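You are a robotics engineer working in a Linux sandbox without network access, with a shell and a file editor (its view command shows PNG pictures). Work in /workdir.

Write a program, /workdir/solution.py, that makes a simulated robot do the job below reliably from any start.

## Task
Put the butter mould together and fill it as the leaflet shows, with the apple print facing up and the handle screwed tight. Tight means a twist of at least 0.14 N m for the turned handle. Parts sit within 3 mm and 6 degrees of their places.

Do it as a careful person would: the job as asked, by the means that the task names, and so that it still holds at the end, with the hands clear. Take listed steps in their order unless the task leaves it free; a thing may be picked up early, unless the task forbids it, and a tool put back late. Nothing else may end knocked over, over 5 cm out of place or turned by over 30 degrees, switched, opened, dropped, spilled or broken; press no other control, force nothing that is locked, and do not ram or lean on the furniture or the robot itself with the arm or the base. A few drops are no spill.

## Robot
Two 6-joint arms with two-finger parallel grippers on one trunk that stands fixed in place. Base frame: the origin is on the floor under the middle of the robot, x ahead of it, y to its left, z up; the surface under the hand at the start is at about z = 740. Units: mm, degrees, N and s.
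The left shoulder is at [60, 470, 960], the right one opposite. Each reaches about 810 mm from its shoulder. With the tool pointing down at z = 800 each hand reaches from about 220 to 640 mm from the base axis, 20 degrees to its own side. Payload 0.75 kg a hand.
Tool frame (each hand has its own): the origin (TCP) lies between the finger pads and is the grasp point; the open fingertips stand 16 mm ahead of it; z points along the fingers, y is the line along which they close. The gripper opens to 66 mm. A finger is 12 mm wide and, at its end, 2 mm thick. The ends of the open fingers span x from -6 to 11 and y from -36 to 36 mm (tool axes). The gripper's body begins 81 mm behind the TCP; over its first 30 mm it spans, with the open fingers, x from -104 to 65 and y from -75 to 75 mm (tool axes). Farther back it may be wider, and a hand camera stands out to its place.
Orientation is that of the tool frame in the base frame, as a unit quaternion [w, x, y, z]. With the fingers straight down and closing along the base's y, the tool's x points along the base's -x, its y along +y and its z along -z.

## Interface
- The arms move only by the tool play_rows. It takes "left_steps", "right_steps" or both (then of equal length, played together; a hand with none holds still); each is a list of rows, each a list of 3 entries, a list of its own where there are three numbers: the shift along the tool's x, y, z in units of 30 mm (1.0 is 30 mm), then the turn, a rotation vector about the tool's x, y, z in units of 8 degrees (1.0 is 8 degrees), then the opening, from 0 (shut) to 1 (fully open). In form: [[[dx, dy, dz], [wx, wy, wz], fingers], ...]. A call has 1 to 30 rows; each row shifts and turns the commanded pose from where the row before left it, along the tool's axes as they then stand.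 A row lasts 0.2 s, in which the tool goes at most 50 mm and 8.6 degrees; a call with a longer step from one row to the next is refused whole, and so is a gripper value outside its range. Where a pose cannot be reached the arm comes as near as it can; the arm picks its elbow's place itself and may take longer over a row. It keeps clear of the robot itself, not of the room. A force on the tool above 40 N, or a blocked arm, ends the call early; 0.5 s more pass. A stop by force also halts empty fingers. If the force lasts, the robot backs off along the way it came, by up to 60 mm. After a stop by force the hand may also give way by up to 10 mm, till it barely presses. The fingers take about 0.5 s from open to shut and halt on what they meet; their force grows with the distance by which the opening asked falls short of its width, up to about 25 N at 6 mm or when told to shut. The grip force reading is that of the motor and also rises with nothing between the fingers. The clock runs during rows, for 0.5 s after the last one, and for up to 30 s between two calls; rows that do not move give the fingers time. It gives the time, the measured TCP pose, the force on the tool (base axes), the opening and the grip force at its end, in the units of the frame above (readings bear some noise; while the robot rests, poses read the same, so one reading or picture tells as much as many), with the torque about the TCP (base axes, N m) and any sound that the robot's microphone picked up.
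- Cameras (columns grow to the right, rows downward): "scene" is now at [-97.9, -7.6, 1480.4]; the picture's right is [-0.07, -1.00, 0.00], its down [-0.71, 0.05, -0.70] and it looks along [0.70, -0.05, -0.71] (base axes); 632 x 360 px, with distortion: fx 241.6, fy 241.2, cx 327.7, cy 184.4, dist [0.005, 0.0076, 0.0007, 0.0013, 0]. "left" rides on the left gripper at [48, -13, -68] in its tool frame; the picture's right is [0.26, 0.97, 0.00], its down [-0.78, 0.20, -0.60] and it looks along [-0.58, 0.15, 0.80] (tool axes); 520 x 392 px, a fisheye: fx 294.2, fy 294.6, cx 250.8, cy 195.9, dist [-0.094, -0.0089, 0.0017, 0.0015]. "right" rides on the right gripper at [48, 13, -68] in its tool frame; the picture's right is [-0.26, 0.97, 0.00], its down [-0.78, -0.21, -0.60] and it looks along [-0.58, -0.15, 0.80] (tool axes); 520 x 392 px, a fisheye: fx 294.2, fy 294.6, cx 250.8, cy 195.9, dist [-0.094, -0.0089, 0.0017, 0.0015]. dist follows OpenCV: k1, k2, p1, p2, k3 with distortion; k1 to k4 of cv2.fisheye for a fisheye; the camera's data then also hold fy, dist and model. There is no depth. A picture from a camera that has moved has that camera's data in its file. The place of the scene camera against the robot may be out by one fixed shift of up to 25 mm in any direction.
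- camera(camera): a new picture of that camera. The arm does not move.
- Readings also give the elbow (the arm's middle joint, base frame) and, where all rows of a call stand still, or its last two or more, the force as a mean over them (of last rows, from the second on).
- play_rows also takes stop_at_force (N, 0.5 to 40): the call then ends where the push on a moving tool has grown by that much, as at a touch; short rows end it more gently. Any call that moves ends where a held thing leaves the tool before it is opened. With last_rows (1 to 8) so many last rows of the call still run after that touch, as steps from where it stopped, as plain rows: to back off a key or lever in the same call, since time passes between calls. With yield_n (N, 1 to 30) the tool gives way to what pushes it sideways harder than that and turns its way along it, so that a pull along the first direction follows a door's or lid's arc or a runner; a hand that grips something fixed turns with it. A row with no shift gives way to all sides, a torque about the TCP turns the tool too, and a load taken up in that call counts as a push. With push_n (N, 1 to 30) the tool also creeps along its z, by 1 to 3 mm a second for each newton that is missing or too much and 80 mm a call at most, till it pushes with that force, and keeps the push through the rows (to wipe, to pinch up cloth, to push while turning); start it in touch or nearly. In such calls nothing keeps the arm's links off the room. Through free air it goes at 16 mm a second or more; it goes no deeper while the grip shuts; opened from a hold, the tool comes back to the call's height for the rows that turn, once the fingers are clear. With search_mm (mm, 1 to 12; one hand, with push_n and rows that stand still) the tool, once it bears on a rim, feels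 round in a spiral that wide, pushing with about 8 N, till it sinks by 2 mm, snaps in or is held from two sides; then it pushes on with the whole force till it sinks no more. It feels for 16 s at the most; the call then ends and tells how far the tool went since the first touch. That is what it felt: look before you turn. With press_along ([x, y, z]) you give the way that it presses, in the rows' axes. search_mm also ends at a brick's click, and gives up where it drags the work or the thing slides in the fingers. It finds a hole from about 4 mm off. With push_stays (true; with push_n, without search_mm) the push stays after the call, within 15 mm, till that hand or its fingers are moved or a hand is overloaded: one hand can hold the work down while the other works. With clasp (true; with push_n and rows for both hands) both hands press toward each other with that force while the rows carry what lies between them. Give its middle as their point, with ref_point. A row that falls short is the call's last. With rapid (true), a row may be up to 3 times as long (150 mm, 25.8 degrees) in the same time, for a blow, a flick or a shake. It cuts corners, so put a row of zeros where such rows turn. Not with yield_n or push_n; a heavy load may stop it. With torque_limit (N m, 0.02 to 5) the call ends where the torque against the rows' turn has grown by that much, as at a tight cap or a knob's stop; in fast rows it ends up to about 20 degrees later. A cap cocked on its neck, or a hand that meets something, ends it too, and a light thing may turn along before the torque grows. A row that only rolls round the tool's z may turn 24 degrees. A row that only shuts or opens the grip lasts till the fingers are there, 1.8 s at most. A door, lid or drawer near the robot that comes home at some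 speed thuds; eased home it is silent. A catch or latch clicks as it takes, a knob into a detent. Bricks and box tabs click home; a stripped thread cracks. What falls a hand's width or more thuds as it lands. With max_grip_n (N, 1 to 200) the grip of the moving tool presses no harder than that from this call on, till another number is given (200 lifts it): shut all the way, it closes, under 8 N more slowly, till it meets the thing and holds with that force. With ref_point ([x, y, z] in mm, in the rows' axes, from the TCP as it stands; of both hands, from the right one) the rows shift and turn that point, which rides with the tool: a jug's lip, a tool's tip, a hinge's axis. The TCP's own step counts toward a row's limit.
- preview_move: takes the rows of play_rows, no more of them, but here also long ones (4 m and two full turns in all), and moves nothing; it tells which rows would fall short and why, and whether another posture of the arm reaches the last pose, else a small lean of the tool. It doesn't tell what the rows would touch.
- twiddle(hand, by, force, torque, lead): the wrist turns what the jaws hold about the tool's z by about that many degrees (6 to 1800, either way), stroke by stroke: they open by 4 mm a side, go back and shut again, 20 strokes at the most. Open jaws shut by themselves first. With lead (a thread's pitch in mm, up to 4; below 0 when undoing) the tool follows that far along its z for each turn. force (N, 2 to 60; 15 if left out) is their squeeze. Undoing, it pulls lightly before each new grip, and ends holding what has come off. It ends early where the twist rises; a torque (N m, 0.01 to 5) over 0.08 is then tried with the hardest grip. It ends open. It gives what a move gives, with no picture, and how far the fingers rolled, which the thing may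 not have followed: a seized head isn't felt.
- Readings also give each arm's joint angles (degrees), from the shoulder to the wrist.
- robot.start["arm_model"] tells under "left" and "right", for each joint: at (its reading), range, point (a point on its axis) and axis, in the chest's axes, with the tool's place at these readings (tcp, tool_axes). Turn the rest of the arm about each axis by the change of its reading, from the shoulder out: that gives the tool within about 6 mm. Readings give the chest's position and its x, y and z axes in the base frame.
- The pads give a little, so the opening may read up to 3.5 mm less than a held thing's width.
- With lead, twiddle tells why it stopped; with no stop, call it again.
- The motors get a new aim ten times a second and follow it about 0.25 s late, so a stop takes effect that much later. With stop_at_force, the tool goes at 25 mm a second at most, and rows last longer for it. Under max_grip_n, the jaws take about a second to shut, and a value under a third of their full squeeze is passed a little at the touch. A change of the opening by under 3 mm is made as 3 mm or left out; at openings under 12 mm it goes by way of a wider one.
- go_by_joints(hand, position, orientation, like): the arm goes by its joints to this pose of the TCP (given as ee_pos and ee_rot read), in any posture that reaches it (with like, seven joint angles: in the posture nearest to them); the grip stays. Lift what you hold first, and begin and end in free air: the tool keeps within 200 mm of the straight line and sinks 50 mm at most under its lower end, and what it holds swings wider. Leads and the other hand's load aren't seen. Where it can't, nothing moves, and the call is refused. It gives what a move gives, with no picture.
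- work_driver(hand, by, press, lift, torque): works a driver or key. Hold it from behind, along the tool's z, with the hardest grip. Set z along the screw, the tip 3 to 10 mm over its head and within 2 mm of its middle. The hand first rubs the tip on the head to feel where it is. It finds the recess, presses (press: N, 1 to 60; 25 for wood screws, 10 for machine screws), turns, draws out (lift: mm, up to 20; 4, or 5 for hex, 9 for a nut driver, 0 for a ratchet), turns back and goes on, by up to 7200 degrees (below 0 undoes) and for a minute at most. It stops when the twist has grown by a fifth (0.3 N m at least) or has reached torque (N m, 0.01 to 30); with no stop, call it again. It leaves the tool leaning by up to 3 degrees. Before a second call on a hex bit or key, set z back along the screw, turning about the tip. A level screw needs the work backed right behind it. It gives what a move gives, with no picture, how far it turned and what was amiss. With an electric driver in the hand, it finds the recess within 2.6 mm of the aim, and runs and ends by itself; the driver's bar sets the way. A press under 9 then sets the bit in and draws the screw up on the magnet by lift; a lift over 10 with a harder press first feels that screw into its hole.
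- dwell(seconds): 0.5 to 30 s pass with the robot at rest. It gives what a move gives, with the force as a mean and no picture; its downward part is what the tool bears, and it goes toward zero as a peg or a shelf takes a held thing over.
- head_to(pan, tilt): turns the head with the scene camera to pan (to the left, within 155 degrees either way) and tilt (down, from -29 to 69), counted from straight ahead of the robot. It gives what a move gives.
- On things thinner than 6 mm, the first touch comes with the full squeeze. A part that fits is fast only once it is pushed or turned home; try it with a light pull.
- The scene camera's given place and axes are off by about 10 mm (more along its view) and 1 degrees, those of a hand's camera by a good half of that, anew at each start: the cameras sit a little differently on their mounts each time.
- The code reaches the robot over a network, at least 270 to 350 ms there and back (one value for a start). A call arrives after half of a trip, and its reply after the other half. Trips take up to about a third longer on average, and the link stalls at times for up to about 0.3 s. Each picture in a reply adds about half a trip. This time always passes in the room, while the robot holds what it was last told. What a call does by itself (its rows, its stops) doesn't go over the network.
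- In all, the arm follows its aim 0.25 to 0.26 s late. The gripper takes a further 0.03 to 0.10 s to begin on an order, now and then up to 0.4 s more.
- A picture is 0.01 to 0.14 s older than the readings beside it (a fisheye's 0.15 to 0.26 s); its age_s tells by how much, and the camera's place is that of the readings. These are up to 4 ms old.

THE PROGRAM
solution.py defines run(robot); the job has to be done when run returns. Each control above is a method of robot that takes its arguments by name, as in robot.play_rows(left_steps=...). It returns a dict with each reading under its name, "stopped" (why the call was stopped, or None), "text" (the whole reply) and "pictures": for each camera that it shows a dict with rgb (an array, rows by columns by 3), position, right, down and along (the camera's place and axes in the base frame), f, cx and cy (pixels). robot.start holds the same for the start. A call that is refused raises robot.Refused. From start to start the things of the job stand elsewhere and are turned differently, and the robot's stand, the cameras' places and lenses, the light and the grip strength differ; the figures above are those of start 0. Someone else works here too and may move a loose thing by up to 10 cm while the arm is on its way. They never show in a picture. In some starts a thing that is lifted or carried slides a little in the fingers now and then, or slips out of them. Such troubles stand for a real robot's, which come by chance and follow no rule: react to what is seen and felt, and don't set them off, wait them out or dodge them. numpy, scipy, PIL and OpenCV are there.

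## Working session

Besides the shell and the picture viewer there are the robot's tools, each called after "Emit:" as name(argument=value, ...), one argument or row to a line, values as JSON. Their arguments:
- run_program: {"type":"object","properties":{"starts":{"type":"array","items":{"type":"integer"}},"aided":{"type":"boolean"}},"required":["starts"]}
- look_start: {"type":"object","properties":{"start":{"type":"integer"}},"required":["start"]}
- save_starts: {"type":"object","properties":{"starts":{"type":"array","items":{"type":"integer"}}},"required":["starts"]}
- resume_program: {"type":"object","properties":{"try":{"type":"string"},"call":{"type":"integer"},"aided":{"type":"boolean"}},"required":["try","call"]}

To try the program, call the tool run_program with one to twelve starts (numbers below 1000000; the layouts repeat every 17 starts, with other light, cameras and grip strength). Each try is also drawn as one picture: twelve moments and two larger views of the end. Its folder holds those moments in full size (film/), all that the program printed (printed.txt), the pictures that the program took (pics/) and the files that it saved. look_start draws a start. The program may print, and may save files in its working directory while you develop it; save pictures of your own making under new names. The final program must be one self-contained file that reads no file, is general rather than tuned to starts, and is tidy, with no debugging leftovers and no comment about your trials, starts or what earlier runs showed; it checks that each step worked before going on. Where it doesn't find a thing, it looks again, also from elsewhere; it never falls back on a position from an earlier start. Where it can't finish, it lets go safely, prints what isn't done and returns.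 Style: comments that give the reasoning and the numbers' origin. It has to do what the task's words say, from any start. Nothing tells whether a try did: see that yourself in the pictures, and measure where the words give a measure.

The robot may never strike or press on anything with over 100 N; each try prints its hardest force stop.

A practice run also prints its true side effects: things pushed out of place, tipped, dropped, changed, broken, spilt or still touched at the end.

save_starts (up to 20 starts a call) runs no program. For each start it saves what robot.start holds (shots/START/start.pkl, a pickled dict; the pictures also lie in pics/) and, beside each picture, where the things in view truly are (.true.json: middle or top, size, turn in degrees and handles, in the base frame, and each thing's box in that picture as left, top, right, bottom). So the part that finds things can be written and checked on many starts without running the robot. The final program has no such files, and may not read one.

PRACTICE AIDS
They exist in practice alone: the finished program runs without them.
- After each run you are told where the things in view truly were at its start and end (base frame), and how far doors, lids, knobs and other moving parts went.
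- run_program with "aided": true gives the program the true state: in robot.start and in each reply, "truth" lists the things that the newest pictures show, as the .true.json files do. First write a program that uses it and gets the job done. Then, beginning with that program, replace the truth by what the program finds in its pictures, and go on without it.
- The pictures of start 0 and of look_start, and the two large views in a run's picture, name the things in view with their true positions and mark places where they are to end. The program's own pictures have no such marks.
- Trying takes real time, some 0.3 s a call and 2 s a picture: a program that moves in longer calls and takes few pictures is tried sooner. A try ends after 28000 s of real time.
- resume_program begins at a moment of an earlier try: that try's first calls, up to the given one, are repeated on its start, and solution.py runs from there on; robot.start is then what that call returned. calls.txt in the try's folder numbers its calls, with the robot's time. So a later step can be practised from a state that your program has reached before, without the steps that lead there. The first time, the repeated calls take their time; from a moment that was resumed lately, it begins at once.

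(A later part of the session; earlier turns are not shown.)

```bash
cd /workdir && cat src/e_find.py src/f_arm.py src/g_plan.py
```

```text
# ------------------------------------------------------------ finding things

CELL = 4.0
GRID = np.stack(np.meshgrid(np.arange(160, 860, CELL), np.arange(-640, 640, CELL), indexing="ij"), -1)
ON_TABLE = np.array([1.0, 1.0, 0.02, 0.02, 0.02, 1.0])  # scales an uncertainty for a thing that stands level

LYING = shift(z=16.7) @ turn(y=-90) @ shift(z=-21)  # the handle on its side
# What is looked for, and the bodies that it consists of: (kind, pose in the group).
GROUPS = {kind: [(kind, np.eye(4))] for kind in ("base", "butter", "print", "press", "slate", "clamp")}
GROUPS["handle"] = [("handle", LYING)]
GROUPS["long rack"] = [("long rack", np.eye(4))] + [("side", turn(z=a) @ shift(y=-28.1, z=8)) for a in (0, 180)]
GROUPS["short rack"] = [("short rack", np.eye(4))] + [("end", turn(z=a) @ shift(x=-26.1, z=8)) for a in (90, 270)]


def votes(world, pictures, colour, height):
    """For each grid cell at a height: how many pictures show the colour there, and how many show table."""
    points, yes, no = np.dstack([GRID, np.full(GRID.shape[:2], TABLE + height)]), 0.0, 0.0
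    for picture in pictures:
        P = apply(inv(world.camera_of(picture).pose()), points)
        uv = picture.project(P)
        clear = picture.clear(uv) & (P[..., 2] > 0.4 * np.linalg.norm(P, axis=-1))
        yes = yes + clear * picture.sample(picture.maps[colour], uv)
        no = no + clear * picture.sample(picture.maps["table"], uv)
    return yes, no


def proposals(world, pictures, members, allowed, count):
    """Level poses at which a block of the group's size is filled with its colour and has table all round."""
    solids = [(SHAPES[kind], T) for kind, T in members]
    corners = np.vstack([apply(T, (s.boxes if len(s.boxes) else s.blocks).reshape(-1, 3)) for s, T in solids[-2:]])
    size = np.abs(corners).max(0)
    # Seen from the robot, a low cut shows where the block begins and a high one where it ends.
    low, high = {"clamp": (0.6, 0.9), "handle": (0.35, 0.7)}.get(members[0][0], (0.25, 0.92))
    cuts = [votes(world, pictures, solids[-1][0].colour, share * size[2]) for share in (low, high)]
    yes, no = np.minimum(cuts[0][0], cuts[1][0]), np.maximum(cuts[0][1], cuts[1][1])
    filled, empty = yes / (yes + 3 * no + 0.2), no / (no + 0.2)
    reach = int(np.hypot(*size[:2]) / CELL) + 5
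    window = np.dstack(np.meshgrid(*[np.arange(-reach, reach + 1) * CELL] * 2, indexing="ij"))
    yaws, score = np.arange(0, 180, 6.0), []
    for yaw in yaws:
        d = (np.abs(window @ turn(z=yaw)[:2, :2]) - size[:2]).max(-1)
        inside, ring = 1.0 * (d < 0), 1.0 * ((d > 3) & (d < 14))
        score.append(cv2.filter2D(filled, -1, inside / inside.sum()) + cv2.filter2D(empty, -1, ring / ring.sum()) - 1)
    score, found = np.where(allowed, score, -1), []
    for _ in range(count):
        i, a, b = np.unravel_index(score.argmax(), score.shape)
        if score[i, a, b] > 0.05:
            found.append(flat(*GRID[a, b], yaws[i]))
        alike = np.abs(wrap(2 * (yaws - yaws[i]))) < (50 if reach > 12 else 360)
        score[alike, max(a - 5, 0):a + 6, max(b - 5, 0):b + 6] = -1
    return found


def map_table(world, pictures):
    """Notes where the table is bare or bears known things. Beyond that, as at the leaflet that
    leans at the back, anything is taken to rise at 60 degrees."""
    bare = cv2.morphologyEx((votes(world, pictures, "table", 0)[1] > 0.7).astype(np.uint8), cv2.MORPH_OPEN, np.ones((3, 3)))
    _, labels, stats, _ = cv2.connectedComponentsWithStats(bare, connectivity=4)
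    largest = (labels == 1 + stats[1:, cv2.CC_STAT_AREA].argmax()).astype(np.uint8)
    top = cv2.fillConvexPoly(np.zeros_like(bare), cv2.convexHull(cv2.findNonZero(largest)), 1)
    level = np.dstack([GRID, np.full(GRID.shape[:2], TABLE + 10)])
    known = np.min([b.shape.distance(apply(inv(b.pose()), level)) for b in world.bodies], 0) < 25
    world.free = (top & (bare | known)) > 0
    unknown = (~world.free & ~known & (GRID[..., 0] > 450)).astype(np.uint8)
    world.relief = np.minimum(1.7 * CELL * cv2.distanceTransform(unknown, cv2.DIST_L2, 3), 200)


def hole_darkness(world, pictures, body):
    """How much darker than the rest a board is where the print board has its holes (log ratio)."""
    spots, ratios = np.array([(x, y, body.shape.boxes[0, 1, 2]) for y in (0, 18, -18) for x in (-38.8, 38.8)]), []
    for picture in pictures:
        P = apply(inv(world.camera_of(picture).pose()) @ body.pose(), spots)
        if picture.fisheye and picture.clear(picture.project(P)).all() and np.linalg.norm(P[0]) < 480:
            shade = picture.sample(picture.maps["shade"], picture.project(P)[None])[0] / 3
            ratios.append(np.median(shade[2:]) - shade[:2].mean())
    return np.median(ratios) if ratios else 0.2


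def try_group(world, pictures, members, T, sigma):
    """Puts the members into the world at T and fits them to the pictures. Returns how well they fit, and the bodies."""
    kind, local = members[0]
    bodies = [Body(world, kind, None, T @ local, np.zeros(6))]
    # The butter may lie on its slate, or half on it.
    bodies[0].loosen(sigma * ON_TABLE + (kind == "butter") * np.array([0, 0, 4, 4, 4, 0]), axes=T)
    for kind, local in members[1:]:
        play = [3, 0.6, 0.1, 0.5, 0.05, 0.4] if kind == "side" else [0.5, 2, 0.1, 0.05, 0.5, 0.7]
        bodies.append(Body(world, kind, bodies[0], local, play))
    far = {p: np.linalg.norm(world.camera_of(p).pose()[:3, 3] - T[:3, 3]) for p in pictures}
    fits = []
    for picture in sorted(pictures, key=far.get):
        shares = [world.see(picture, body, 0.6) for body in bodies[::-1]]
        fits += [(share, 1 / far[picture]) for share, body in zip(shares, bodies[::-1])
                 if share is not None and (body.parent or len(bodies) == 1)]
        if len(fits) >= 6 or (len(fits) >= 3 and not any(share for share, _ in fits)):
            break
    if not fits:
        return 0.0, bodies
    shares, weights = np.array(fits).T
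    score = (shares * weights).sum() / (weights.sum() + 0.25 * weights.mean())  # one picture alone proves less
    if kind in ("print", "press") and (hole_darkness(world, pictures, bodies[0]) > 0.2) != (kind == "print"):
        score *= 0.5
    return score, bodies


def find(world, pictures, members, near=None, radius=150.0):
    """Adds the best-fitting instance of a group to the world and returns its bodies, or None."""
    allowed = np.ones(GRID.shape[:2], bool) if near is None else np.linalg.norm(GRID - near[:2], axis=-1) < radius
    kind = members[0][0]
    for body in world.bodies:
        if {kind, body.kind} != {"butter", "slate"}:
            level = np.dstack([GRID, np.full(GRID.shape[:2], min(body.middle()[2], TABLE + 30))])
            allowed &= body.shape.distance(apply(inv(body.pose()), level)) > 10
    before, best, spins = world.save(), (0.55, None, None), range(0, 360, 45) if kind == "handle" else [0]
    for T in proposals(world, pictures, members, allowed, 6):
        for spin in spins:
            score, bodies = try_group(world, pictures, members, T @ turn(z=spin), np.array([4, 4, 4, 4, 4, 15 if kind == "handle" else 5]))
            if score > best[0]:
                best = score, bodies, world.save()
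            world.restore(before)
        if best[0] > 0.8:
            break
    if best[1]:
        world.restore(best[2])
    world.last_score = best[0]
    return best[1]


# -------------------------------------------------------------------- motion

def read_pose(reply, side):
    w, x, y, z = reply[side + "_ee_rot"]
    return pose(Rotation.from_quat([x, y, z, w]).as_matrix(), reply[side + "_ee_pos"])


def between(A, B, n):
    """n poses on the straight way from A to B, the last one B."""
    turning = unstep(inv(A) @ B)[3:]
    return np.array([pose((A @ turn(*turning * t))[:3, :3], A[:3, 3] + t * (B - A)[:3, 3]) for t in np.arange(1, n + 1) / n])


class Arm(Linkage):
    """Drives one arm to true poses.

    Friction lets each joint rest anywhere within a band round its command, which is up to 10 mm at
    the tool. A shake of the command as wide as that band hardly moves the arm but takes it to the
    band's middle, to about 0.4 mm. What then still lacks (sag, load) is learnt and added.
    """

    BAND = np.array([0.3, 0.9, 0.9, 0.6, 0.6, 0.6])
    PHASE = np.array([1, 0, 2, 3, 0, 1])  # in rows, four to a shake; chosen so that the joints do not add up

    def __init__(self, world, robot, side):
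        self.robot, self.command = robot, read_pose(robot.start, side)
        super().__init__(world, side, solve_joints(side, self.command))
        self.opening, self.width = 66.0, robot.start[side + "_gripper_width"]
        self.bias = np.array([0.0, -0.4, 0.0, 0.0, 0.0, 0.0])

    def pose(self):
        return self.tool.pose()

    def take_readings(self, reply):
        for arm in self.world.arms:
            arm.moved_to(solve_joints(arm.side, read_pose(reply, arm.side)))
            arm.width, arm.reply = reply[arm.side + "_gripper_width"], reply

    def play(self, commands, **options):
        """Plays a list of commanded poses as rows."""
        rows = []
        for target in commands:
            v = unstep(inv(self.command) @ target)
            n = int(max(np.linalg.norm(v[:3]) / 48, np.linalg.norm(v[3:]) / 8.4)) + 1  # a row's limits
            for T in between(self.command, target, n):
                v, self.command = unstep(inv(self.command) @ T), T
                rows.append([(v[:3] / 30).tolist(), (v[3:] / 8).tolist(), self.opening / 66])
        for i in range(0, len(rows), 30):
            reply = self.robot.play_rows(**{self.side + "_steps": rows[i:i + 30]}, **options)
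            self.take_readings(reply)
            if reply["stopped"]:
                self.command = read_pose(reply, self.side)
                raise Trouble(f"the {self.side} arm {reply['stopped']}")

    def follow(self, path, **options):
        self.play([chain(self.side, q)[0] for q in np.clip(path + self.bias, JOINT_LOW - 4, JOINT_HIGH + 0.3)], **options)

    def sweep(self, corners, pace=30.0):
        """Goes through joint readings at an even pace (mm a row), easing in and out, since jerks read as forces."""
        corners = [self.q, *corners]
        fine = np.vstack([[self.q]] + [np.linspace(a, b, 13)[1:] for a, b in zip(corners, corners[1:])])
        tips = np.array([chain(self.side, q)[0][:3, 3] for q in fine])
        rows = np.maximum(np.linalg.norm(np.diff(tips, axis=0), axis=1) / pace,
                          (np.abs(np.diff(fine, axis=0)) / [4, 4, 4, 6, 6, 7]).max(1))
        rows = np.r_[0, np.cumsum(rows + 1e-9)]
        n = int(rows[-1]) + 3
        ease = np.minimum(np.minimum(np.arange(1, n + 1), np.arange(n, 0, -1)), 2.5)
        path = np.array([np.interp(np.cumsum(ease) / ease.sum() * rows[-1], rows, c) for c in fine.T]).T
        self.follow(path + 0.7 * self.BAND * np.clip(np.diff(path, axis=0, prepend=[self.q]) * 5, -1, 1))

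    def trace(self, poses):
        """Runs through true poses, one a row, under a shake that dies away at the last. Returns what the joints lack."""
        path = self.joints_for(np.array([*poses, *[poses[-1]] * 10]))
        if joint_room(path).min() < -0.1:
            raise Trouble(f"the {self.side} arm cannot reach")
        k = np.arange(len(path))[:, None]
        self.follow(path + self.BAND * np.minimum((len(path) - 1 - k) / 12, 1) * np.cos((k + self.PHASE) * np.pi / 2))
        return path[-1] - self.q

    def line(self, T, pace=4.0):
        """Goes straight to a true pose, so many mm a row."""
        v = unstep(inv(self.pose()) @ T)
        return self.trace(between(self.pose(), T, int(max(np.linalg.norm(v[:3]) / pace, np.linalg.norm(v[3:]) / (0.5 * pace))) + 2))

    def settle(self, T, within=1.5):
        """Goes straight to a pose in free air and corrects until it is that near (thrice as much in height)."""
        for _ in range(3):
            self.bias += 0.8 * np.clip(self.line(T), -1.5, 1.5)
            if np.linalg.norm((self.pose() - T)[:3, 3] * [1, 1, 0.33]) < within:
                break

    def set_opening(self, width, **options):
        self.opening = float(np.clip(width, 0, 66))
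        self.play([self.command] * 3, **options)

    def picture(self, mask=True):
        picture = Picture(self.robot.camera(camera=self.side)["pictures"][self.side], self)
        if mask:
            self.world.mask_robot(picture)
        return picture


# ------------------------------------------------------------------ planning

@functools.lru_cache(maxsize=64)
def hand_points(width):
    """Points over the hand in tool axes, and the room that each needs: none at the tips, more farther back."""
    fingers = [np.linspace(c[i], c[i + 1], n).reshape(-1, 3) for c in Fingers(width).corners for i, n in ((0, 9), (1, 4))]
    body = [(x, y, z) for x in np.linspace(-104, 65, 9) for y in np.linspace(-75, 75, 8) for z in (-81, -130)
            if z == -81 or x in (-104, 65) or abs(y) == 75]
    camera = [(x, y, z) for x, z in ((45, -66), (66, -54), (78, -73)) for y in (-35, -12, 12, 35)]
    P = np.vstack([*fingers, body, camera])
    return P, np.minimum(0.06 * np.linalg.norm(P[:, ::2] - [3.5, 16], axis=1), 6.0)


HAND = Shape("dark", [(-104, 78, -78, 78, -230, -54), (-25, 22, -65, 65, -54, 16)])  # a hand as an obstacle to the other


def clearance(world, P, ignore=()):
    """How far each point is from the table, from what else stands on it, and from the known bodies."""
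    cell = np.clip(np.round((P[..., :2] - GRID[0, 0]) / CELL).astype(int), 0, np.array(GRID.shape[:2]) - 1)
    room = P[..., 2] - TABLE - world.relief[cell[..., 0], cell[..., 1]]
    for body in world.bodies:
        if body not in ignore:
            near = np.linalg.norm(P - body.middle(), axis=-1) < body.shape.radius + np.minimum(room, 40)
            room[near] = np.minimum(room[near], body.shape.distance(apply(inv(body.pose()), P[near])))
    return room


def leaning(x, y, z, azimuth, lean):
    """The tool pose whose fingertips reach down to a point, leaning toward an azimuth with the camera underneath."""
    return shift(x, y, z + 5 * abs(np.sin(np.radians(lean)))) @ turn(z=azimuth) @ turn(y=-lean) @ DOWN @ shift(-3.5, 0, -16)


class Grip:
    """One way to pinch a part: the tool's pose in the part's axes before the fingers shut, and after."""

    def __init__(self, before, after, width, cost, skew=0):
        self.before, self.after, self.width, self.cost, self.skew = before, after, width, cost, skew
        self.gape = min(width + 16 + 0.8 * abs(skew), 66.0)  # the opening with which to come down


def pinches(places, top, depth, azimuth, width, skews=(0,), cost=0.0):
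    """Grips that go so deep under the top at places (x, y), closing across the azimuth.

    The pads stay flat on the part however the hand leans about the closing line, and leaning outward
    adds up to 120 mm of reach. A thin part may also be met askew: it turns as the fingers shut.
    """
    grips = []
    for (x, y), way, lean, skew in itertools.product(places, (azimuth, azimuth + 180), range(-30, 51, 5), skews):
        G = turn(z=way) @ leaning(0.5 * depth * np.tan(np.radians(lean)), 0, top - depth, 0, lean)
        grips.append(Grip(shift(x, y) @ turn(z=skew) @ G, shift(x, y) @ G, width,
                          cost + np.hypot(x, y) / 30 + (lean / 35) ** 2 + abs(skew) / 25 + 0.5 * bool(skew), skew))
    return grips


def along(*xs):
    return [(x, 0) for x in xs]


def across(*ys):
    return [(0, y) for y in ys]


GRIPS = {
    "base": pinches(along(0, -20, 20), 22, 7.5, 0, 58),
    "print": pinches(along(0, -20, 20, -35, 35), 12, 9.5, 0, 57),
    "side": pinches(along(0, -20, 20, -36, 36), 75, 28, 0, 12, (0, -12, 12)),
    "end": pinches(across(0, -10, 10), 65, 22, 90, 10) + pinches(across(0, -10, 10), 65, 14, 90, 10, (0, -15, 15, -30, 30), 0.5),
    "clamp": pinches(across(0, -18, 18, -32, 32), 35, 11, 90, 10, (0, -15, 15, -30, 30, -45, 45)),
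    "butter": pinches(along(0, -12, 12), 44, 12, 0, 54),
    "press": pinches(along(0, -20, 20), 15, 9, 0, 56.5) + [g for a in range(0, 180, 20) for g in pinches(along(0), 28.5, 11, a, 7.5, cost=1.0)],
}
# The handle is pinched across its knob, from any angle between its axis and square to it.
GRIPS["handle"] = [Grip(G, G, 33.4, 0.0) for pitch in np.arange(40, 141, 2.5) for way in (0, 180)
                   for G in [shift(z=29.5) @ turn(y=pitch) @ turn(z=way) @ DOWN @ shift(-3, 0, -6)]]
SCREWING_GRIPS = [Grip(G, G, 33.4, 0.0) for way in range(0, 360, 15) for G in [shift(z=29.5) @ turn(z=way) @ DOWN]]
APPROACH = 45.0  # a grip or a seat is come to from this far above


def reach_cost(arm, T):
    """The cost of working at each tool pose: it rises toward the joints' limits and is infinite at them."""
    room = np.minimum(joint_room(arm.joints_for(T)), joint_room(arm.joints_for(shift(z=APPROACH) @ T)))
    return np.where(room > 0.08, 2 * (1 - np.minimum(room, 1)) ** 2, np.inf)


@contextlib.contextmanager
def supposing(body, T):
    """Plan as though the body, and all that rides on it, stood at T."""
    local = body.local
    body.set_pose(T)
    yield
    body.local = local


def crowding(world, tool, opening):
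    """The cost of the hand's being near things at a tool pose and on the way down to it."""
    P, need = hand_points(opening)
    P = apply(tool, P)
    room = (clearance(world, np.array([P, P + [0, 0, APPROACH / 2]])) - need).min(0)
    return np.inf if room.min() < 0 else 0.7 * ramp(room[need > 3].min(), 8, 0)


def best_transfer(world, body, grips, goals, goal_cost=0.0):
    """The cheapest (cost, arm, grip, goal's number) that takes the body from where it is to one of the goals."""
    start, goals = body.pose(), np.reshape(goals, (-1, 4, 4))
    before, after, cost = (np.array([getattr(g, name) for g in grips]) for name in ("before", "after", "cost"))
    costs = np.full((2, len(goals), len(grips)), np.inf)
    for arm, table in zip(world.arms, costs):
        here = cost + reach_cost(arm, start @ before)
        able = np.isfinite(here)
        table[:, able] = here[able] + reach_cost(arm, goals[:, None] @ after[able]) + np.reshape(goal_cost, (-1, 1))
    best, crowd = (np.inf, None, None, None), {}
    for a, k, i in zip(*np.unravel_index(np.argsort(costs, axis=None), costs.shape)):
        if costs[a, k, i] >= best[0]:
            break
        if i not in crowd:
            crowd[i] = crowding(world, start @ before[i], grips[i].gape)
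        if costs[a, k, i] + crowd[i] < best[0]:
            with supposing(body, goals[k]):
                total = costs[a, k, i] + crowd[i] + crowding(world, goals[k] @ after[i], grips[i].width + 5)
            if total < best[0]:
                best = total, world.arms[a], grips[i], k
    return best


def within_reach(arm, T, back):
    """The joints for pose T, drawn back toward the shoulder by so much, and as much more as it takes."""
    inward = np.r_[unit((SHOULDER[arm.side] - T[:3, 3])[:2]), 0]
    q = arm.joints_for(np.array([shift(*inward * d) @ T for d in range(back, back + 200, 8)]))
    return q[np.argmax(joint_room(q) > 0.05)]


def route(arm, goal):
    """Joint corners of the lowest way to the goal's joints on which the hand and its load keep clear."""
    def room(points):
        return np.minimum(clearance(arm.world, points, load), HAND.distance(apply(inv(arm.other.pose()), points))) - need

    P, need = hand_points(max(arm.opening, arm.width))
    load = [b for b in arm.world.bodies if b.rides_on(arm.tool)]
    for body in load:
        P = np.vstack([P, apply(inv(arm.pose()) @ body.pose(), body.shape.points[::2])])
    need, ends, best = np.pad(need, (0, len(P) - len(need))), (arm.pose(), arm.pose_at(goal)), (-np.inf, None)
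    for back, rise in itertools.product((0, 130), (0, 25, 50, 80, 110, 150, 190)):
        lifts = [max(min(U[2, 3] for U in ends) + rise - T[2, 3], 0) for T in ends]
        corners = [within_reach(arm, shift(z=lift) @ T, back) for T, lift in zip(ends, lifts) if lift > 5 or back] + [goal]
        path = np.vstack([np.linspace(a, b, int(np.abs(b - a).max() / 2) + 2)[1:] for a, b in zip([arm.q, *corners], corners)])
        cloud = np.array([apply(arm.pose_at(q), P) for q in path])
        # Each point keeps 18 mm, except that it may come and go from wherever it begins and ends.
        allowed = [room(apply(T, P)) - 3 + 0.25 * np.linalg.norm(cloud - apply(T, P), axis=-1) for T in ends]
        spare = (room(cloud) - np.minimum(np.minimum(*allowed), 18)).min()
        if spare >= 0:
            return corners
        best = max(best, (spare, corners), key=lambda option: option[0])
    if best[0] < -10:
        raise Trouble(f"no clear way for the {arm.side} arm")
    return best[1]


def viewpoint(arm, point, distance, azimuth=None, lean=10, clear_of=None):
    """Joints that put a point in the free upper half of the camera's picture, with the hand at about that
    azimuth and lean. It keeps clear of the other hand at the poses clear_of."""
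    azimuth = heading(point - SHOULDER[arm.side]) if azimuth is None else azimuth
    direction = unit(np.array([-0.38, -0.008 * arm.camera.local[1, 3], 0.92]))
    options = np.array(list(itertools.product(range(-90, 91, 15), range(-20, 31, 10), range(0, 151, 30))))
    T = np.array([shift(*point) @ turn(z=azimuth + a) @ turn(y=-lean - b) @ DOWN
                  @ shift(*-arm.camera.local[:3, 3] - (distance + c) * direction) for a, b, c in options])
    cost = reach_cost(arm, T) + ((options / [40, 25, 60]) ** 2).sum(1)
    for i in np.argsort(cost)[:np.isfinite(cost).sum()]:
        P = apply(T[i], hand_points(arm.width)[0])
        if clearance(arm.world, P).min() > 22 and all(HAND.distance(apply(inv(U), P)).min() > 25 for U in clear_of or ()):
            return arm.joints_for(T[i])
    raise Trouble(f"the {arm.side} hand finds no place to look from")
```

```bash
cd /workdir && cat src/h_job.py dev/x_1.py dev/note.py dev/rec.py dev/replay.py dev/p1.py dev/lay.py dev/build.py dev/show.py
```

```text
# ------------------------------------------------------------------- the job

def hand_pose(x, y, z, azimuth=0.0, lean=0.0):
    return shift(x, y, z) @ turn(z=azimuth) @ turn(y=-lean) @ DOWN


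# Views that cover the left half of the table from different sides; mirrored for the right arm.
SURVEY = [(330, 380, 980, 0), (290, 130, 980, 0), (330, 200, 960, -50, 10), (490, 160, 970, 0),
          (480, 330, 960, -70), (530, 400, 970, -10), (400, 200, 970, 70)]


class Bench:
    """Both arms, and what they know of the table."""

    def __init__(self, robot):
        self.robot, self.world = robot, World()
        self.arms = [Arm(self.world, robot, side) for side in ("left", "right")]
        self.parked = []

    def mirrored(self, arm, x, y, z, azimuth, lean=0.0):
        k = np.sign(SHOULDER[arm.side][1])
        return arm.joints_for(hand_pose(x, k * y, z, k * azimuth, lean))

    def park(self, arm):
        if arm not in self.parked:
            arm.sweep(route(arm, self.mirrored(arm, 260, 640, 1000, 40)))
            self.parked.append(arm)

    def go(self, arm, q, alone=True):
        """Takes one arm to the joints q, as a rule with the other one out of its way."""
        if alone:
            self.park(arm.other)
        self.parked = [a for a in self.parked if a is not arm]
        arm.sweep(route(arm, q))

    def look(self, arm, *first):
        picture = arm.picture()
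        return picture, self.world.observe(picture, first)

    def calibrate_fingers(self, arm):
        """Measures the camera's place against the fingertips, from their outlines at two openings."""
        for width in (30, 66):
            arm.set_opening(width)
            picture, fingers = arm.picture(mask=False), Fingers(arm.width)
            self.world.match(picture, arm.tool, lambda T: Sighting(picture, fingers, T))

    def scene_picture(self):
        for arm in self.arms:
            self.park(arm)
        data = self.robot.camera(camera="scene")["pictures"]["scene"]
        if self.world.scene_camera is None:
            U, _, V = np.linalg.svd(np.c_[data["right"], data["down"], data["along"]])
            self.world.scene_camera = Frame(self.world, None, pose(U @ V, data["position"]), [15, 15, 18, 0.8, 0.8, 0.8])
        picture = Picture(data)
        self.world.mask_robot(picture)
        return picture

    def survey(self):
        """Finds everything. The base comes first: it is large, and each arm learns its offsets by looking at it."""
        world = self.world
        self.arms[0].take_readings(self.robot.head_to(pan=0, tilt=48))
        scene, pictures, base = self.scene_picture(), [], None
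        hints = proposals(world, [scene], GROUPS["base"], True, 3)
        for arm in self.arms:
            self.go(arm, self.mirrored(arm, *SURVEY[0]))
            self.calibrate_fingers(arm)
            for hint in hints if base is None else ():
                self.go(arm, viewpoint(arm, hint[:3, 3], 340))
                base = (find(world, [arm.picture()], GROUPS["base"], hint[:3, 3], 90) or [None])[0]
                if base:
                    break
            if base is None:
                raise Trouble("the base is not to be found")
            outward = heading(base.middle() - SHOULDER[arm.side])
            for distance, swing in ((340, 0), (260, 60), (260, -60)):
                self.go(arm, viewpoint(arm, base.middle(), distance, outward + swing))
                picture, seen = self.look(arm)
                pictures.append(picture)
                note("base look", arm.side, seen[base])
            for view in SURVEY:
                self.go(arm, self.mirrored(arm, *view))
                pictures.append(self.look(arm)[0])
        note("scene", world.see(scene, base))
        pictures.append(scene)
        with world.reviewing():
            for name in ("long rack", "short rack", "butter", "print", "press", "slate", "clamp", "clamp", "handle"):
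                found = find(world, pictures, GROUPS[name])
                note(name, found and round(world.last_score, 2))
            map_table(world, pictures)
        return pictures

    def bodies(self, kind):
        return sorted((b for b in self.world.bodies if b.kind == kind), key=lambda b: b.middle()[0])

    def confirm(self, arm, body):
        """Takes a picture, which has to show the body about where it is thought to be."""
        picture, seen = self.look(arm, body)
        note("confirm", body.kind, seen[body])
        if not seen[body]:
            raise Trouble(f"the {body.kind} is not where it was")
        return seen

    def pick(self, arm, body, grip):
        def above(height):
            return shift(z=height) @ body.pose() @ grip.before

        arm.opening = grip.gape
        self.go(arm, arm.joints_for(above(APPROACH)))
        self.confirm(arm, body)
        top = apply(body.pose(), body.shape.points)[:, 2].max() - apply(above(0), (3.5, 0, 16))[2]
        arm.settle(above(min(top + 10, APPROACH)))
        self.confirm(arm, body)
        arm.line(above(0), 2.5)
        note("at grip", unstep(inv(above(0)) @ arm.pose()))
        arm.set_opening(0, max_grip_n=5.5 if body.kind == "butter" else 200)
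        note("gripped", arm.width, grip.width, arm.reply[arm.side + "_gripper_force"], unstep(inv(above(0)) @ arm.pose()))
        if not -4 < arm.width - grip.width < 3:
            raise Trouble(f"the {body.kind} is not between the fingers")
        # The pads square the part up and centre it; along them it stays where it was.
        body.attach(arm.tool)
        slip = unstep(body.local @ grip.before)
        body.local = step(slip * [1, 0, 1, 0, 1, 0]) @ inv(grip.after)
        body.loosen([1.5, 0.5, 1.5, 1.0, 2.0, 1.0], [1, 0, 1, 0, 1, 0], arm.pose())

    def lift(self, arm, body, height):
        arm.settle(shift(z=height) @ arm.pose(), 3)
        self.confirm(arm, body)
        note("in hand", arm.width)

    def release(self, arm, body, width, onto=None):
        body.attach(onto)
        arm.set_opening(min(width + 10, 66))
        arm.line(shift(z=APPROACH) @ arm.pose(), 5)

    def set_down(self, arm, body, grip, goal):
        def above(height):
            return shift(z=height) @ goal @ inv(body.local)

        self.go(arm, arm.joints_for(above(25)))
        body.loosen([1.5, 0.2, 1.5, 0.3, 2.0, 0.3], axes=arm.pose())
        self.confirm(arm, body)
        arm.settle(above(10))
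        arm.line(above(-3), 2)
        note("set down", unstep(inv(goal) @ body.pose()))
        self.release(arm, body, grip.width)
        T = body.pose() @ inv(goal)
        body.set_pose(shift(*(body.pose() - goal)[:2, 3], 0) @ pose(None, goal[:3, 3]) @ turn(z=heading(T[:3, 0])) @ pose(goal[:3, :3]))
        body.loosen(2 * ON_TABLE, [1, 1, 0, 0, 0, 1], pose(None, body.middle()))
        self.confirm(arm, body)


def insert(self,arm,body,grip,seat,entry):
    base=self.bodies('base')[0];W=self.world;obs=arm.other
    above=lambda h: shift(z=h)@base.pose()@seat()@inv(body.local)
    miss=lambda: unstep(inv(base.pose()@seat())@body.pose())
    def sd():
        H=body.relative(base);return np.sqrt(np.diag(H@self.world.cov@H.T))
    def both(tag):
        body.loosen([.5,.1,.5,.2,.7,.2],axes=arm.pose())
        a=self.look(arm,body)[1];m=miss();b=self.look(obs,base,body)[1]
        f=lambda d:' '.join(f'{k.kind[:2]}{v:.1f}' for k,v in d.items() if v is not None and (k is body or k.rides_on(base)))
        note(tag,m,'->',miss(),sd(),f(a),'|',f(b))
    self.go(arm,arm.joints_for(above(entry+25)))
    body.loosen([1.5,.2,1.5,.3,2,.3],axes=arm.pose())
    spot=apply(base.pose()@seat(),(0,0,entry))
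    self.go(obs,viewpoint(obs,spot,220,45*np.sign(SHOULDER[arm.side][1]),30,[above(0),above(entry+45)]),False)
    both('wait')
    for i in range(2):
        arm.settle(above(entry+10-4*i),.8);both('hover')
    for h in (entry-5,)+((entry/2,) if entry>20 else ())+(-4,):
        arm.line(above(h),1.5 if h>entry-10 else 3)
        note('down',h,miss(),arm.reply[arm.side+'_force'])
    both('end')
    if miss()[2]>2.5:
        r=arm.robot.play_rows(**{arm.side+'_steps':[[[0,0,0],[0,0,0],arm.opening/66]]*5},push_n=8,search_mm=4,press_along=(inv(arm.command)[:3,:3]@[0,0,-1]).tolist())
        arm.take_readings(r);note(r['text'][:300]);arm.command=read_pose(r,arm.side);both('searched')
    self.release(arm,body,grip.width,base)
    body.loosen([1,1,2,1,1,1]);both('left')
def run(robot):
    global ROBOT
    ROBOT=robot=Recorder(robot);B=Bench(robot);W=B.world
    try:
        B.survey()
        base=B.bodies('base')[0]
        goals=[flat(335,0,a) for a in(0,180)]
        c,arm,g,k=best_transfer(W,base,GRIPS['base'],goals);note('plan',c,arm.side,unstep(g.after))
        B.pick(arm,base,g);B.lift(arm,base,25);B.set_down(arm,base,g,goals[k])
        S=lambda T:[T@turn(z=a) for a in(0,180)]
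        for kind,seats,entry in(('print',S(shift(z=22)),11),('side',[shift(y=-35.7,z=13)],21),('side',[turn(z=180)@shift(y=-35.7,z=13)],21),
              ('end',S(shift(x=56.7,z=22)),67),('end',S(shift(x=-56.7,z=22)),67),('clamp',S(shift(x=74,z=63.5)),26),('clamp',S(shift(x=-74,z=63.5)),26)):
            plans=[(best_transfer(W,b,GRIPS[kind],[base.pose()@s for s in seats]),b) for b in B.bodies(kind) if not b.rides_on(base)]
            (c,arm,g,k),b=min(plans,key=lambda p:p[0][0]);note('plan',kind,c,arm.side,unstep(g.after),g.skew)
            B.pick(arm,b,g);B.lift(arm,b,30);insert(B,arm,b,g,lambda:seats[k],entry)
    finally: robot.dump()
np.set_printoptions(suppress=True,linewidth=170,precision=2)
def note(*a):
    print(f'[{len(ROBOT.log)}]',*[round(float(x),2) if isinstance(x,(float,np.floating)) else ({k:round(float(v),2) for k,v in x.items()} if isinstance(x,dict) else x) for x in a])
import pickle as _pickle
class Recorder:
    def __init__(s,robot):
        s._r=robot;s.start=robot.start;s.Refused=robot.Refused;s.log=[('start',{},dict(robot.start))];s.truth=robot.start.get('truth')
    def __getattr__(s,name):
        f=getattr(s._r,name)
        def g(**kw):
            r=f(**kw);s.log.append((name,kw,dict(r)))
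            if r.get('truth'): s.truth=r['truth']
            return r
        return g
    def dump(s):
        out=[]
        for n,kw,r in s.log:
            r=dict(r)
            if r.get('pictures'):
                r['pictures']={k:{**p,'rgb':cv2.imencode('.png',np.asarray(p['rgb']))[1]} for k,p in r['pictures'].items()}
            out.append((n,kw,r))
        _pickle.dump(out,open('log.pkl','wb'))
"replay a logged run through the current solution.py: replay(run, hook)"
import sys;sys.path.insert(0,'/workdir/dev')
import dbg
from dbg import *
class Done(BaseException): pass
class Fake:
    class Refused(Exception): pass
    def __init__(s,L,stop): s.L=L;s.start=L[0][2];s.i=1;s.last=s.start;s.stop=stop
    def __getattr__(s,name):
        def g(**kw):
            if s.i>=len(s.L) or s.i>=s.stop: raise Done()
            if name=='camera':
                while s.L[s.i][0]!='camera': s.i+=1;print('skipped',s.i)
            elif s.L[s.i][0]=='camera': print('extra',s.i);return s.last
            r=s.L[s.i][2];s.i+=1
            if 'left_ee_pos' in r: s.last=r
            return r
        return g
def replay(run,stop=10**9,patch=None,quiet=0,own=False):
    src=open(glob.glob(f'/workdir/runs/{run}*')[0]+'/solution.py' if own else '/workdir/solution.py').read()
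    G={};exec(compile(src,'solution.py','exec'),G);F=Fake(load(run),stop)
    G['Recorder'].dump=lambda s:None
    n0=G['note'];G['note']=lambda *a:n0(*a) if F.i>=quiet else None
    W0=G['World'].__init__
    def init(s): W0(s);G['WORLD']=s
    G['World'].__init__=init
    P0=G['Picture'].__init__;G['PICS']={}
    def pinit(s,*a,**k): P0(s,*a,**k);s.index=F.i;G['PICS']={**dict(list(G['PICS'].items())[-3:]),F.i:s}
    G['Picture'].__init__=pinit
    G['F']=F
    if patch: patch(G)
    try: G['run'](F)
    except Done: pass
    except G['Trouble'] as e: print('Trouble',e)
    return G
def trace(G,lo,hi,z=1.5):
    "print details of matches and draw overlays for pictures lo..hi"
    S=G['Sighting'];r0=S.refine;ims=G['IMS']=[]
    def refine(s,T,cov,x):
        r=r0(s,T,cov,x)
        if lo<=s.picture.index<=hi:
            kind=[k for k,v in G['SHAPES'].items() if v is s.shape]
            print('   ',s.picture.index,kind,'n',len(s.points),'view %.2f'%s.in_view,'x0',x,'x',r[0],'share %.2f col %.2f'%(r[3],s.colour_share(T@step(r[0]))))
        return r
    S.refine=refine
    o0=G['World'].observe
    def observe(s,p,*a,**k):
        r=o0(s,p,*a,**k)
        if lo<=p.index<=hi:
            im=overlay(s,p,z);cv2.putText(im,str(p.index),(5,20),0,.6,(0,255,255),2);ims.append(im)
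        return r
    G['World'].observe=observe
if __name__=='__main__':
    lo,hi=int(sys.argv[2]),int(sys.argv[3]);z=float(sys.argv[4]) if len(sys.argv)>4 else 1.5
    G=replay(sys.argv[1],hi+1,lambda G:trace(G,lo,hi,z),lo,own='own' in sys.argv)
    if G['IMS']: montage(G['IMS'],min(len(G['IMS']),2 if z>1.2 else 3))
from dbg import *
def mkworld(s):
    W=World();A=[Linkage(W,k,np.array([0,10,80,0,88,0.])) for k in('left','right')]
    for t in truths(s): Body(W,KIND[t['name']],None,truepose(t),np.zeros(6))
    return W,A
if __name__=='__main__':
  for s in range(17):
    W,A=mkworld(s);t0=time.time();out=[]
    B=flat(325,0,0)
    order=['base','print','side','end','clamp','butter','press']
    for b in sorted([b for b in W.bodies if b.kind in order],key=lambda b:(order.index(b.kind),b.pose()[0,3])):
        seats={'base':[np.eye(4)],'print':[shift(z=22)],'side':[shift(y=-35.7,z=13)],'end':[shift(x=56.7,z=22)],'clamp':[shift(x=74,z=63)],'butter':[shift(z=34)],'press':[shift(z=78)]}[b.kind]
        goals=[B@S@turn(z=a) for S in seats for a in(0,180)]
        if b.kind=='side': goals=[B@turn(z=a)@seats[0] for a in (0,180)]
        c,arm,g,k=best_transfer(W,b,GRIPS[b.kind],[shift(z=70)@g for g in goals])
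        if not arm: out.append(b.kind.upper()+':X')
        elif c>2: out.append(f'{b.kind}:{arm.side[0]}{c:.1f}/{np.degrees(np.arccos(-g.after[2,2])):.0f}/{g.skew}')
        W.bodies.remove(b)
    print(s,' '.join(out),round(time.time()-t0,1))
import sys; sys.path.insert(0,'dev')
from models0 import *; from mont import montage
import json,glob
def layout(s):
    th={}
    for f in glob.glob(f'shots/{s}/pics/*.true.json')+[g for k in range(101,141) if k%17==s%17 for g in glob.glob(f'shots/{k}/pics/*.true.json')]:
        for t in json.load(open(f))['things']:
            th[(t['name'],round(t['centre'][0]/8),round(t['centre'][1]/8))]=t
    out=[]
    for t in th.values():
        if not any(o['name']==t['name'] and np.hypot(o['centre'][0]-t['centre'][0],o['centre'][1]-t['centre'][1])<15 for o in out): out.append(t)
    return out
if __name__=='__main__':
  ims=[]
  for s in range(17):
    k=.42;im=np.full((270,480,3),255,np.uint8)
    px=lambda x,y:(int(240-y*k),int(270-(x-180)*k))
    for sy in(470,-470): cv2.circle(im,px(60,sy),int(590*k),(200,200,200),1)
    L=layout(s)
    for t in L:
        T=truepose(t);c=np.array(t['centre'][:2]);R=Rz(t['yaw'])[:2,:2];h=np.array(t['size'][:2])/2
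        P=[px(*(c+R@(h*v))) for v in([1,1],[1,-1],[-1,-1],[-1,1])]
        col={'mould base':(0,0,0),'butter block':(0,200,220),'apple print board':(0,160,0),'pressing board':(200,0,200),'turned handle':(0,0,255),'mould clamp':(0,0,140),'grooved side':(255,100,0),'end board':(255,0,0)}.get(t['name'],(150,150,150))
        cv2.polylines(im,[np.array(P)],True,col,1,cv2.LINE_AA)
        if t['name']=='turned handle': cv2.line(im,px(*c),px(*(c+T[:2,2]*60)),col,1)
    cv2.putText(im,f'{s} ({len(L)})',(5,20),0,.6,(0,0,0),1);cv2.rectangle(im,(0,0),(479,269),(0,0,0));ims.append(im)
  montage(ims,4)
import glob,sys
parts=sorted(glob.glob('/workdir/src/[a-y]_*.py'))
s=''.join(open(p).read() for p in parts).rstrip()+'\n'
open('/workdir/dev/sol.py','w').write(s)
extra=''.join('\n\n'+open(a).read() for a in sys.argv[1:])
open('/workdir/solution.py','w').write(s+extra)
from dbg import *
run=sys.argv[1];L=load(run);idx=[int(a) for a in sys.argv[2:]]
S={i+1:p for i,k,p in shots(L)}
montage([raw(S[i],1,i) for i in idx],min(len(idx),3))
```

View /workdir/start0/pics/000_scene.png

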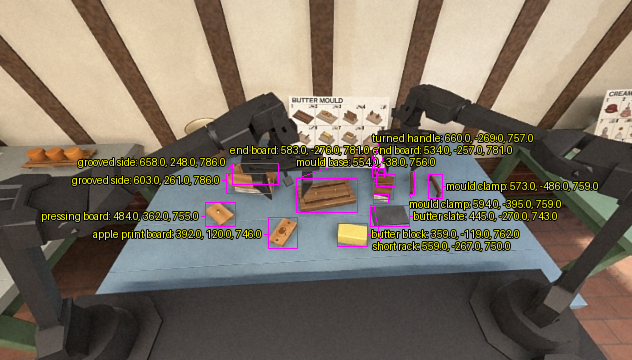

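```bash
cd /workdir && cat dev/dbg.py dev/mont.py && python dev/lay.py && ls runs && cat runs/017*/printed.txt | head -80
```

```text
import sys; sys.path.insert(0,'/workdir/dev')
from sol import *
import pickle,json,glob,time
from mont import montage
np.set_printoptions(suppress=True,linewidth=170,precision=2)
KIND={'mould base':'base','apple print board':'print','grooved side':'side','end board':'end','mould clamp':'clamp','butter block':'butter','pressing board':'press','turned handle':'handle','butter slate':'slate','short rack':'short rack','long rack':'long rack'}
def truepose(t):
    T=turn(z=t['yaw'])
    if t['name']=='turned handle' and t['tilt']>45: T=T@turn(y=-90)
    return pose(T[:3,:3],np.array(t['centre'][:2]+[np.mean(t['foot_top_z'])])-T[:3,2]*t['size'][2]/2)
def readq(r,side):
    w,x,y,z=r[side+'_ee_rot'];return solve_joints(side,pose(Rotation.from_quat([x,y,z,w]).as_matrix(),r[side+'_ee_pos']))
def overlay(W,pic,z=2,crop=None,mask=True,extra=()):
    im=pic.rgb[:,:,::-1].copy()*1.15
    if mask: im[pic.blocked]=im[pic.blocked]*.8+[40,0,20]
    im=cv2.resize(np.clip(im,0,255).astype(np.uint8),None,fx=z,fy=z,interpolation=cv2.INTER_CUBIC)
    C=inv(W.camera_of(pic).pose())
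    pts=[apply(C@b.pose(),W.sighting(pic,b.shape,C@b.pose(),[b]).points) for b in W.bodies]+list(extra)
    for P in pts:
        for u in pic.project(P): cv2.circle(im,tuple(np.round((u+.5)*z*16-8).astype(int)),int(12),(0,255,0),-1,cv2.LINE_AA,4)
    if pic.fisheye: im=cv2.rotate(im,cv2.ROTATE_180)
    if crop: im=im[int(crop[1]*z):int(crop[3]*z),int(crop[0]*z):int(crop[2]*z)]
    return im
def load(run):
    L=pickle.load(open(glob.glob(f'/workdir/runs/{run}*')[0]+'/log.pkl','rb'))
    for n,kw,r in L:
        for p in (r.get('pictures') or {}).values(): p['rgb']=cv2.imdecode(p['rgb'],1)
    return L
def shots(L): return [(i,k,p) for i,(n,kw,r) in enumerate(L) if n=='camera' for k,p in r['pictures'].items()]
def raw(p,z=1,text=''):
    im=p['rgb'][:,:,::-1].copy()
    if p['model']=='fisheye': im=cv2.rotate(im,cv2.ROTATE_180)
    im=cv2.resize(im,None,fx=z,fy=z,interpolation=cv2.INTER_CUBIC if z>1 else cv2.INTER_AREA);cv2.putText(im,str(text),(5,20),0,.6,(0,255,255),2);return im
def truths(s):
    from lay import layout
    return [t for t in layout(s) if t['name'] in KIND]
def replay_pics(L,W,A):
    "yield pictures of a log, keeping the arms' readings"
    for i,(n,kw,r) in enumerate(L):
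        if 'left_ee_pos' in r:
            for s,a in A.items(): a.moved_to(readq(r,s));a.width=r[s+'_gripper_width']
        if n=='camera':
            for k,p in r['pictures'].items(): yield i,k,p
import pickle,cv2,numpy as np,sys
def montage(ims,cols,path='tmp/a.png'):
    h=max(i.shape[0] for i in ims);w=max(i.shape[1] for i in ims)
    ims=[cv2.copyMakeBorder(i,0,h-i.shape[0],0,w-i.shape[1],0) for i in ims]
    while len(ims)%cols: ims.append(ims[0]*0)
    cv2.imwrite(path,np.vstack([np.hstack(ims[i:i+cols]) for i in range(0,len(ims),cols)]))
if __name__=='__main__':
    L=pickle.load(open(sys.argv[1]+'/log.pkl','rb'))
    sel=[int(a) for a in sys.argv[2].split(',')]; cols=int(sys.argv[3]); z=float(sys.argv[4]); crop=[int(a) for a in sys.argv[5].split(',')] if len(sys.argv)>5 else [0,0,1000,1000]
    ims=[]
    for i in sel:
        p=list(L[i]['pictures'].values())[0]
        im=cv2.rotate(p['rgb'][:,:,::-1],cv2.ROTATE_180)[crop[1]:crop[3],crop[0]:crop[2]]
        im=cv2.resize(im,None,fx=z,fy=z,interpolation=cv2.INTER_CUBIC)
        cv2.putText(im,str(i),(5,20),0,0.7,(0,255,255),2); ims.append(im)
    montage(ims,cols)
002_start1
003_start0
004_start0
005_start13
006_start13
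009_start5
010_start5
011_start12
012_start0
012_start1
012_start2
012_start4
012_start5
012_start6
012_start7
012_start9
013_start11
014_start11
015_start11
016_start20
017_start11
[14] base look left 0.94
[16] base look left 0.88
[18] base look left 0.94
[40] base look right 0.97
[42] base look right 0.92
[44] base look right 0.91
[58] scene 0.96
[58] long rack 0.85
[58] short rack 0.94
[58] butter 0.95
[58] print 0.87
[58] press 0.84
[58] slate 0.94
[58] clamp 0.92
[58] clamp 0.9
[58] handle 0.82
[58] plan 0.02 left [ -4.55   0.    30.57 179.83  -0.     7.85]
[62] confirm base 0.87
[64] confirm base 0.87
[65] at grip [ 0.87  2.2  -4.29 -0.45  0.29  0.21]
[66] gripped 57.6 58 33.0 [ 0.92  1.36 -4.29 -0.32  0.07  0.32]
[69] confirm base 0.91
[69] in hand 57.6
[71] confirm base 0.87
[74] set down [ 2.59 -1.46  0.88 -0.22 -0.37  0.03]
[77] confirm base 0.91
[77] plan print 0.0 left [  3.5   0.   18.5   0.  180.    0. ] 0
[80] confirm print 0.91
[84] confirm print 0.9
[85] at grip [-0.72 -0.39 -2.02  0.08 -0.17  0.06]
[86] gripped 55.7 57 32.9 [-0.71 -0.49 -2.02  0.08 -0.17  0.06]
[89] confirm print 0.86
[89] in hand 55.7
[94] wait [ 2.7  -3.96 39.26  0.04 -1.34  0.52] -> [ 2.7  -3.96 39.26  0.04 -1.34  0.52] [0.31 0.18 0.18 0.34 0.21 0.13] pr0.9 ba1.0 | ba0.0 pr0.0
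[99] hover [ 0.21 -1.11 22.15 -0.26 -0.02  0.02] -> [ 0.21 -1.11 22.15 -0.26 -0.02  0.02] [0.3  0.12 0.15 0.29 0.19 0.12] pr0.9 ba1.0 | ba0.0 pr0.0
[102] hover [-0.16 -0.02 17.91  0.06 -0.2   0.1 ] -> [-0.16 -0.02 17.91  0.06 -0.2   0.1 ] [0.28 0.11 0.14 0.27 0.19 0.11] pr0.9 ba1.0 | ba0.0 pr0.0
[103] down 6 [ 0.5  -0.95  9.   -0.16 -0.06 -0.07] [0.2, -0.7, 2.5]
[104] down -4 [ 0.61 -1.05  8.61 -0.16 -0.05 -0.07] [-4.5, 6.8, 15.3]
[106] end [ 0.52 -0.83  8.96 -0.01 -0.12 -0.03] -> [ 0.52 -0.83  8.96 -0.01 -0.12 -0.03] [0.25 0.09 0.13 0.26 0.19 0.11] pr0.9 ba1.0 | ba0.0 pr0.0
[107] clock: 279.1
left_ee_pos: [334.5, -7.3, 786.2]
left_ee_rot: [-0.018, 0.008, 1.0, -0.016]
left_force: [-6.5, 10.1, 1.5]
left_mean force: [-1.67, 2.62, 10.62]
left_wrist_torque: [-0.17, -0.16, -0.02]
left_gripper_width: 55.7
left_gripper_force: 32.5
left_joint angles: [59.1, 51.5, 0.0, 61.0, 2.9, 67.1
[109] searched [-0.3  -0.18  3.46 -0.17  0.15 -0.03] -> [-0.3  -0.18  3.46 -0.17  0.15 -0.03] [0.25 0.11 0.15 0.26 0.19 0.11] pr0.9 ba0.6 | ba0.0 pr0.0
[113] left [-0.7   0.18  2.07 -0.59 -0.55 -0.25] -> [-0.7   0.18  2.07 -0.59 -0.55 -0.25] [0.21 0.11 0.25 0.49 0.39 0.14] pr1.0 ba1.0 | ba0.0 pr0.0
[113] plan side 0.1 left [ -3.76   0.    63.02 179.32  -0.    15.69] 0
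[117] confirm side 0.87
[121] confirm side 0.95
[122] at grip [ 2.11 -1.42 -4.58  0.3   0.1   0.3 ]
[123] gripped 11.2 12 32.7 [ 2.11 -0.93 -4.62  0.15 -0.05  0.12]
[126] confirm side 0.94
[126] in hand 11.2
[134] wait [ 2.37 -3.58 56.21 -0.49 -1.54  0.88] -> [ 2.37 -3.61 56.19 -0.46 -1.55  0.88] [0.46 0.17 0.33 0.13 0.28 0.11] si0.9 ba0.9 pr1.0 | ba0.0 pr1.0
[139] hover [-0.04  0.02 32.63 -0.07 -0.05  0.06] -> [-0.32  0.06 32.29 -0.03  0.05  0.02] [0.31 0.13 0.19 0.11 0.15 0.09] si0.9 ba1.0 pr1.0 | ba0.0 si0.9 pr1.0
[143] hover [-0.15  0.29 27.63  0.13  0.02  0.05] -> [-0.18  0.31 27.67  0.15  0.14  0.02] [0.3  0.12 0.19 0.11 0.16 0.09] si0.9 ba1.0 pr1.0 | ba0.0 si0.9 pr0.9
[144] down 16 [ 1.85 -0.72 17.72 -0.14 -0.42  0.23] [0.8, -2.5, 1.3]
[145] down 10.5 [ 2.16 -0.94 11.83 -0.03 -0.08  0.45] [-7.8, 16.1, -0.2]
[146] down -4 [ 2.2  -2.31  2.33 -0.48 -0.5  -0.05] [-6.5, 10.7, 7.0]
[148] end [ 2.15 -2.15  2.6  -0.54 -0.18  0.05] -> [ 1.89 -2.16  2.49 -0.53 -0.23  0.06] [0.34 0.13 0.26 0.12 0.22 0.09] si0.9 ba1.0 pr0.9 | ba0.0 si0.6
[152] left [ 1.68 -0.78  2.23  0.06 -0.08  0.13] -> [ 1.66 -0.78  2.21  0.07 -0.13  0.13] [0.41 0.1  0.42 0.11 0.33 0.07] si0.9 ba0.9 pr1.0 | ba0.0 si0.6
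[152] plan side 0.15 left [  3.5   0.   63.    0.  180.    0. ] 0
[158] confirm side 0.92
[162] confirm side 0.91
[163] at grip [ 0.67 -2.67 -6.57  0.88 -0.   -0.08]
[164] gripped 11.2 12 32.9 [ 1.17 -1.32 -7.45  0.48  0.11 -0.09]
[166] confirm side 0.84
[166] in hand 11.2
[173] wait [-3.46  4.41 53.21  0.52  1.43 -0.66] -> [-4.64  4.44 53.69  0.53  1.18 -0.75] [0.52 0.15 0.35 0.12 0.16 0.1 ] si0.9 ba0.6 si0.8 pr0.8 | si0.9
[178] hover [-0.19  0.55 30.38 -0.32  0.06  0.02] -> [-0.05  0.56 30.38 -0.32  0.16  0.05] [0.44 0.14 0.31 0.11 0.19 0.09] si1.0 ba0.7 si0.8 pr0.7 | si0.8
[182] hover [ 0.33  0.62 25.29  0.1  -0.11  0.11] -> [ 0.24  0.62 25.35  0.1  -0.08  0.12] [0.41 0.13 0.28 0.11 0.18 0.08] si1.0 ba0.6 si0.7 pr0.8 | si0.9
[183] down 16 [-1.34  0.91 21.1   0.35  0.36  0.07] [-3.7, 5.7, -0.7]
[184] down 10.5 [-0.79 -0.15 13.07  0.13  0.12  0.14] [-1.0, 2.0, -0.1]
[185] down -4 [ 0.02  1.13  1.17  0.27  0.2  -0.06] [-4.2, 8.6, -0.6]
[187] end [ 0.46  0.46  1.28 -0.09 -0.08 -0.02] -> [ 0.4   0.48  1.24 -0.09 -0.06 -0.01] [0.4  0.13 0.27 0.12 0.19 0.09] si0.9 ba0.6 si0.8 pr1.0 | si0.7
[191] left [ 0.27  0.77  0.7  -0.2  -0.41  0.13] -> [ 0.91  0.79  0.16 -0.24 -0.42  0.13] [0.52 0.14 0.49 0.11 0.33 0.09] si0.8 ba0.8 si0.7 pr0.9 | si0.8
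```

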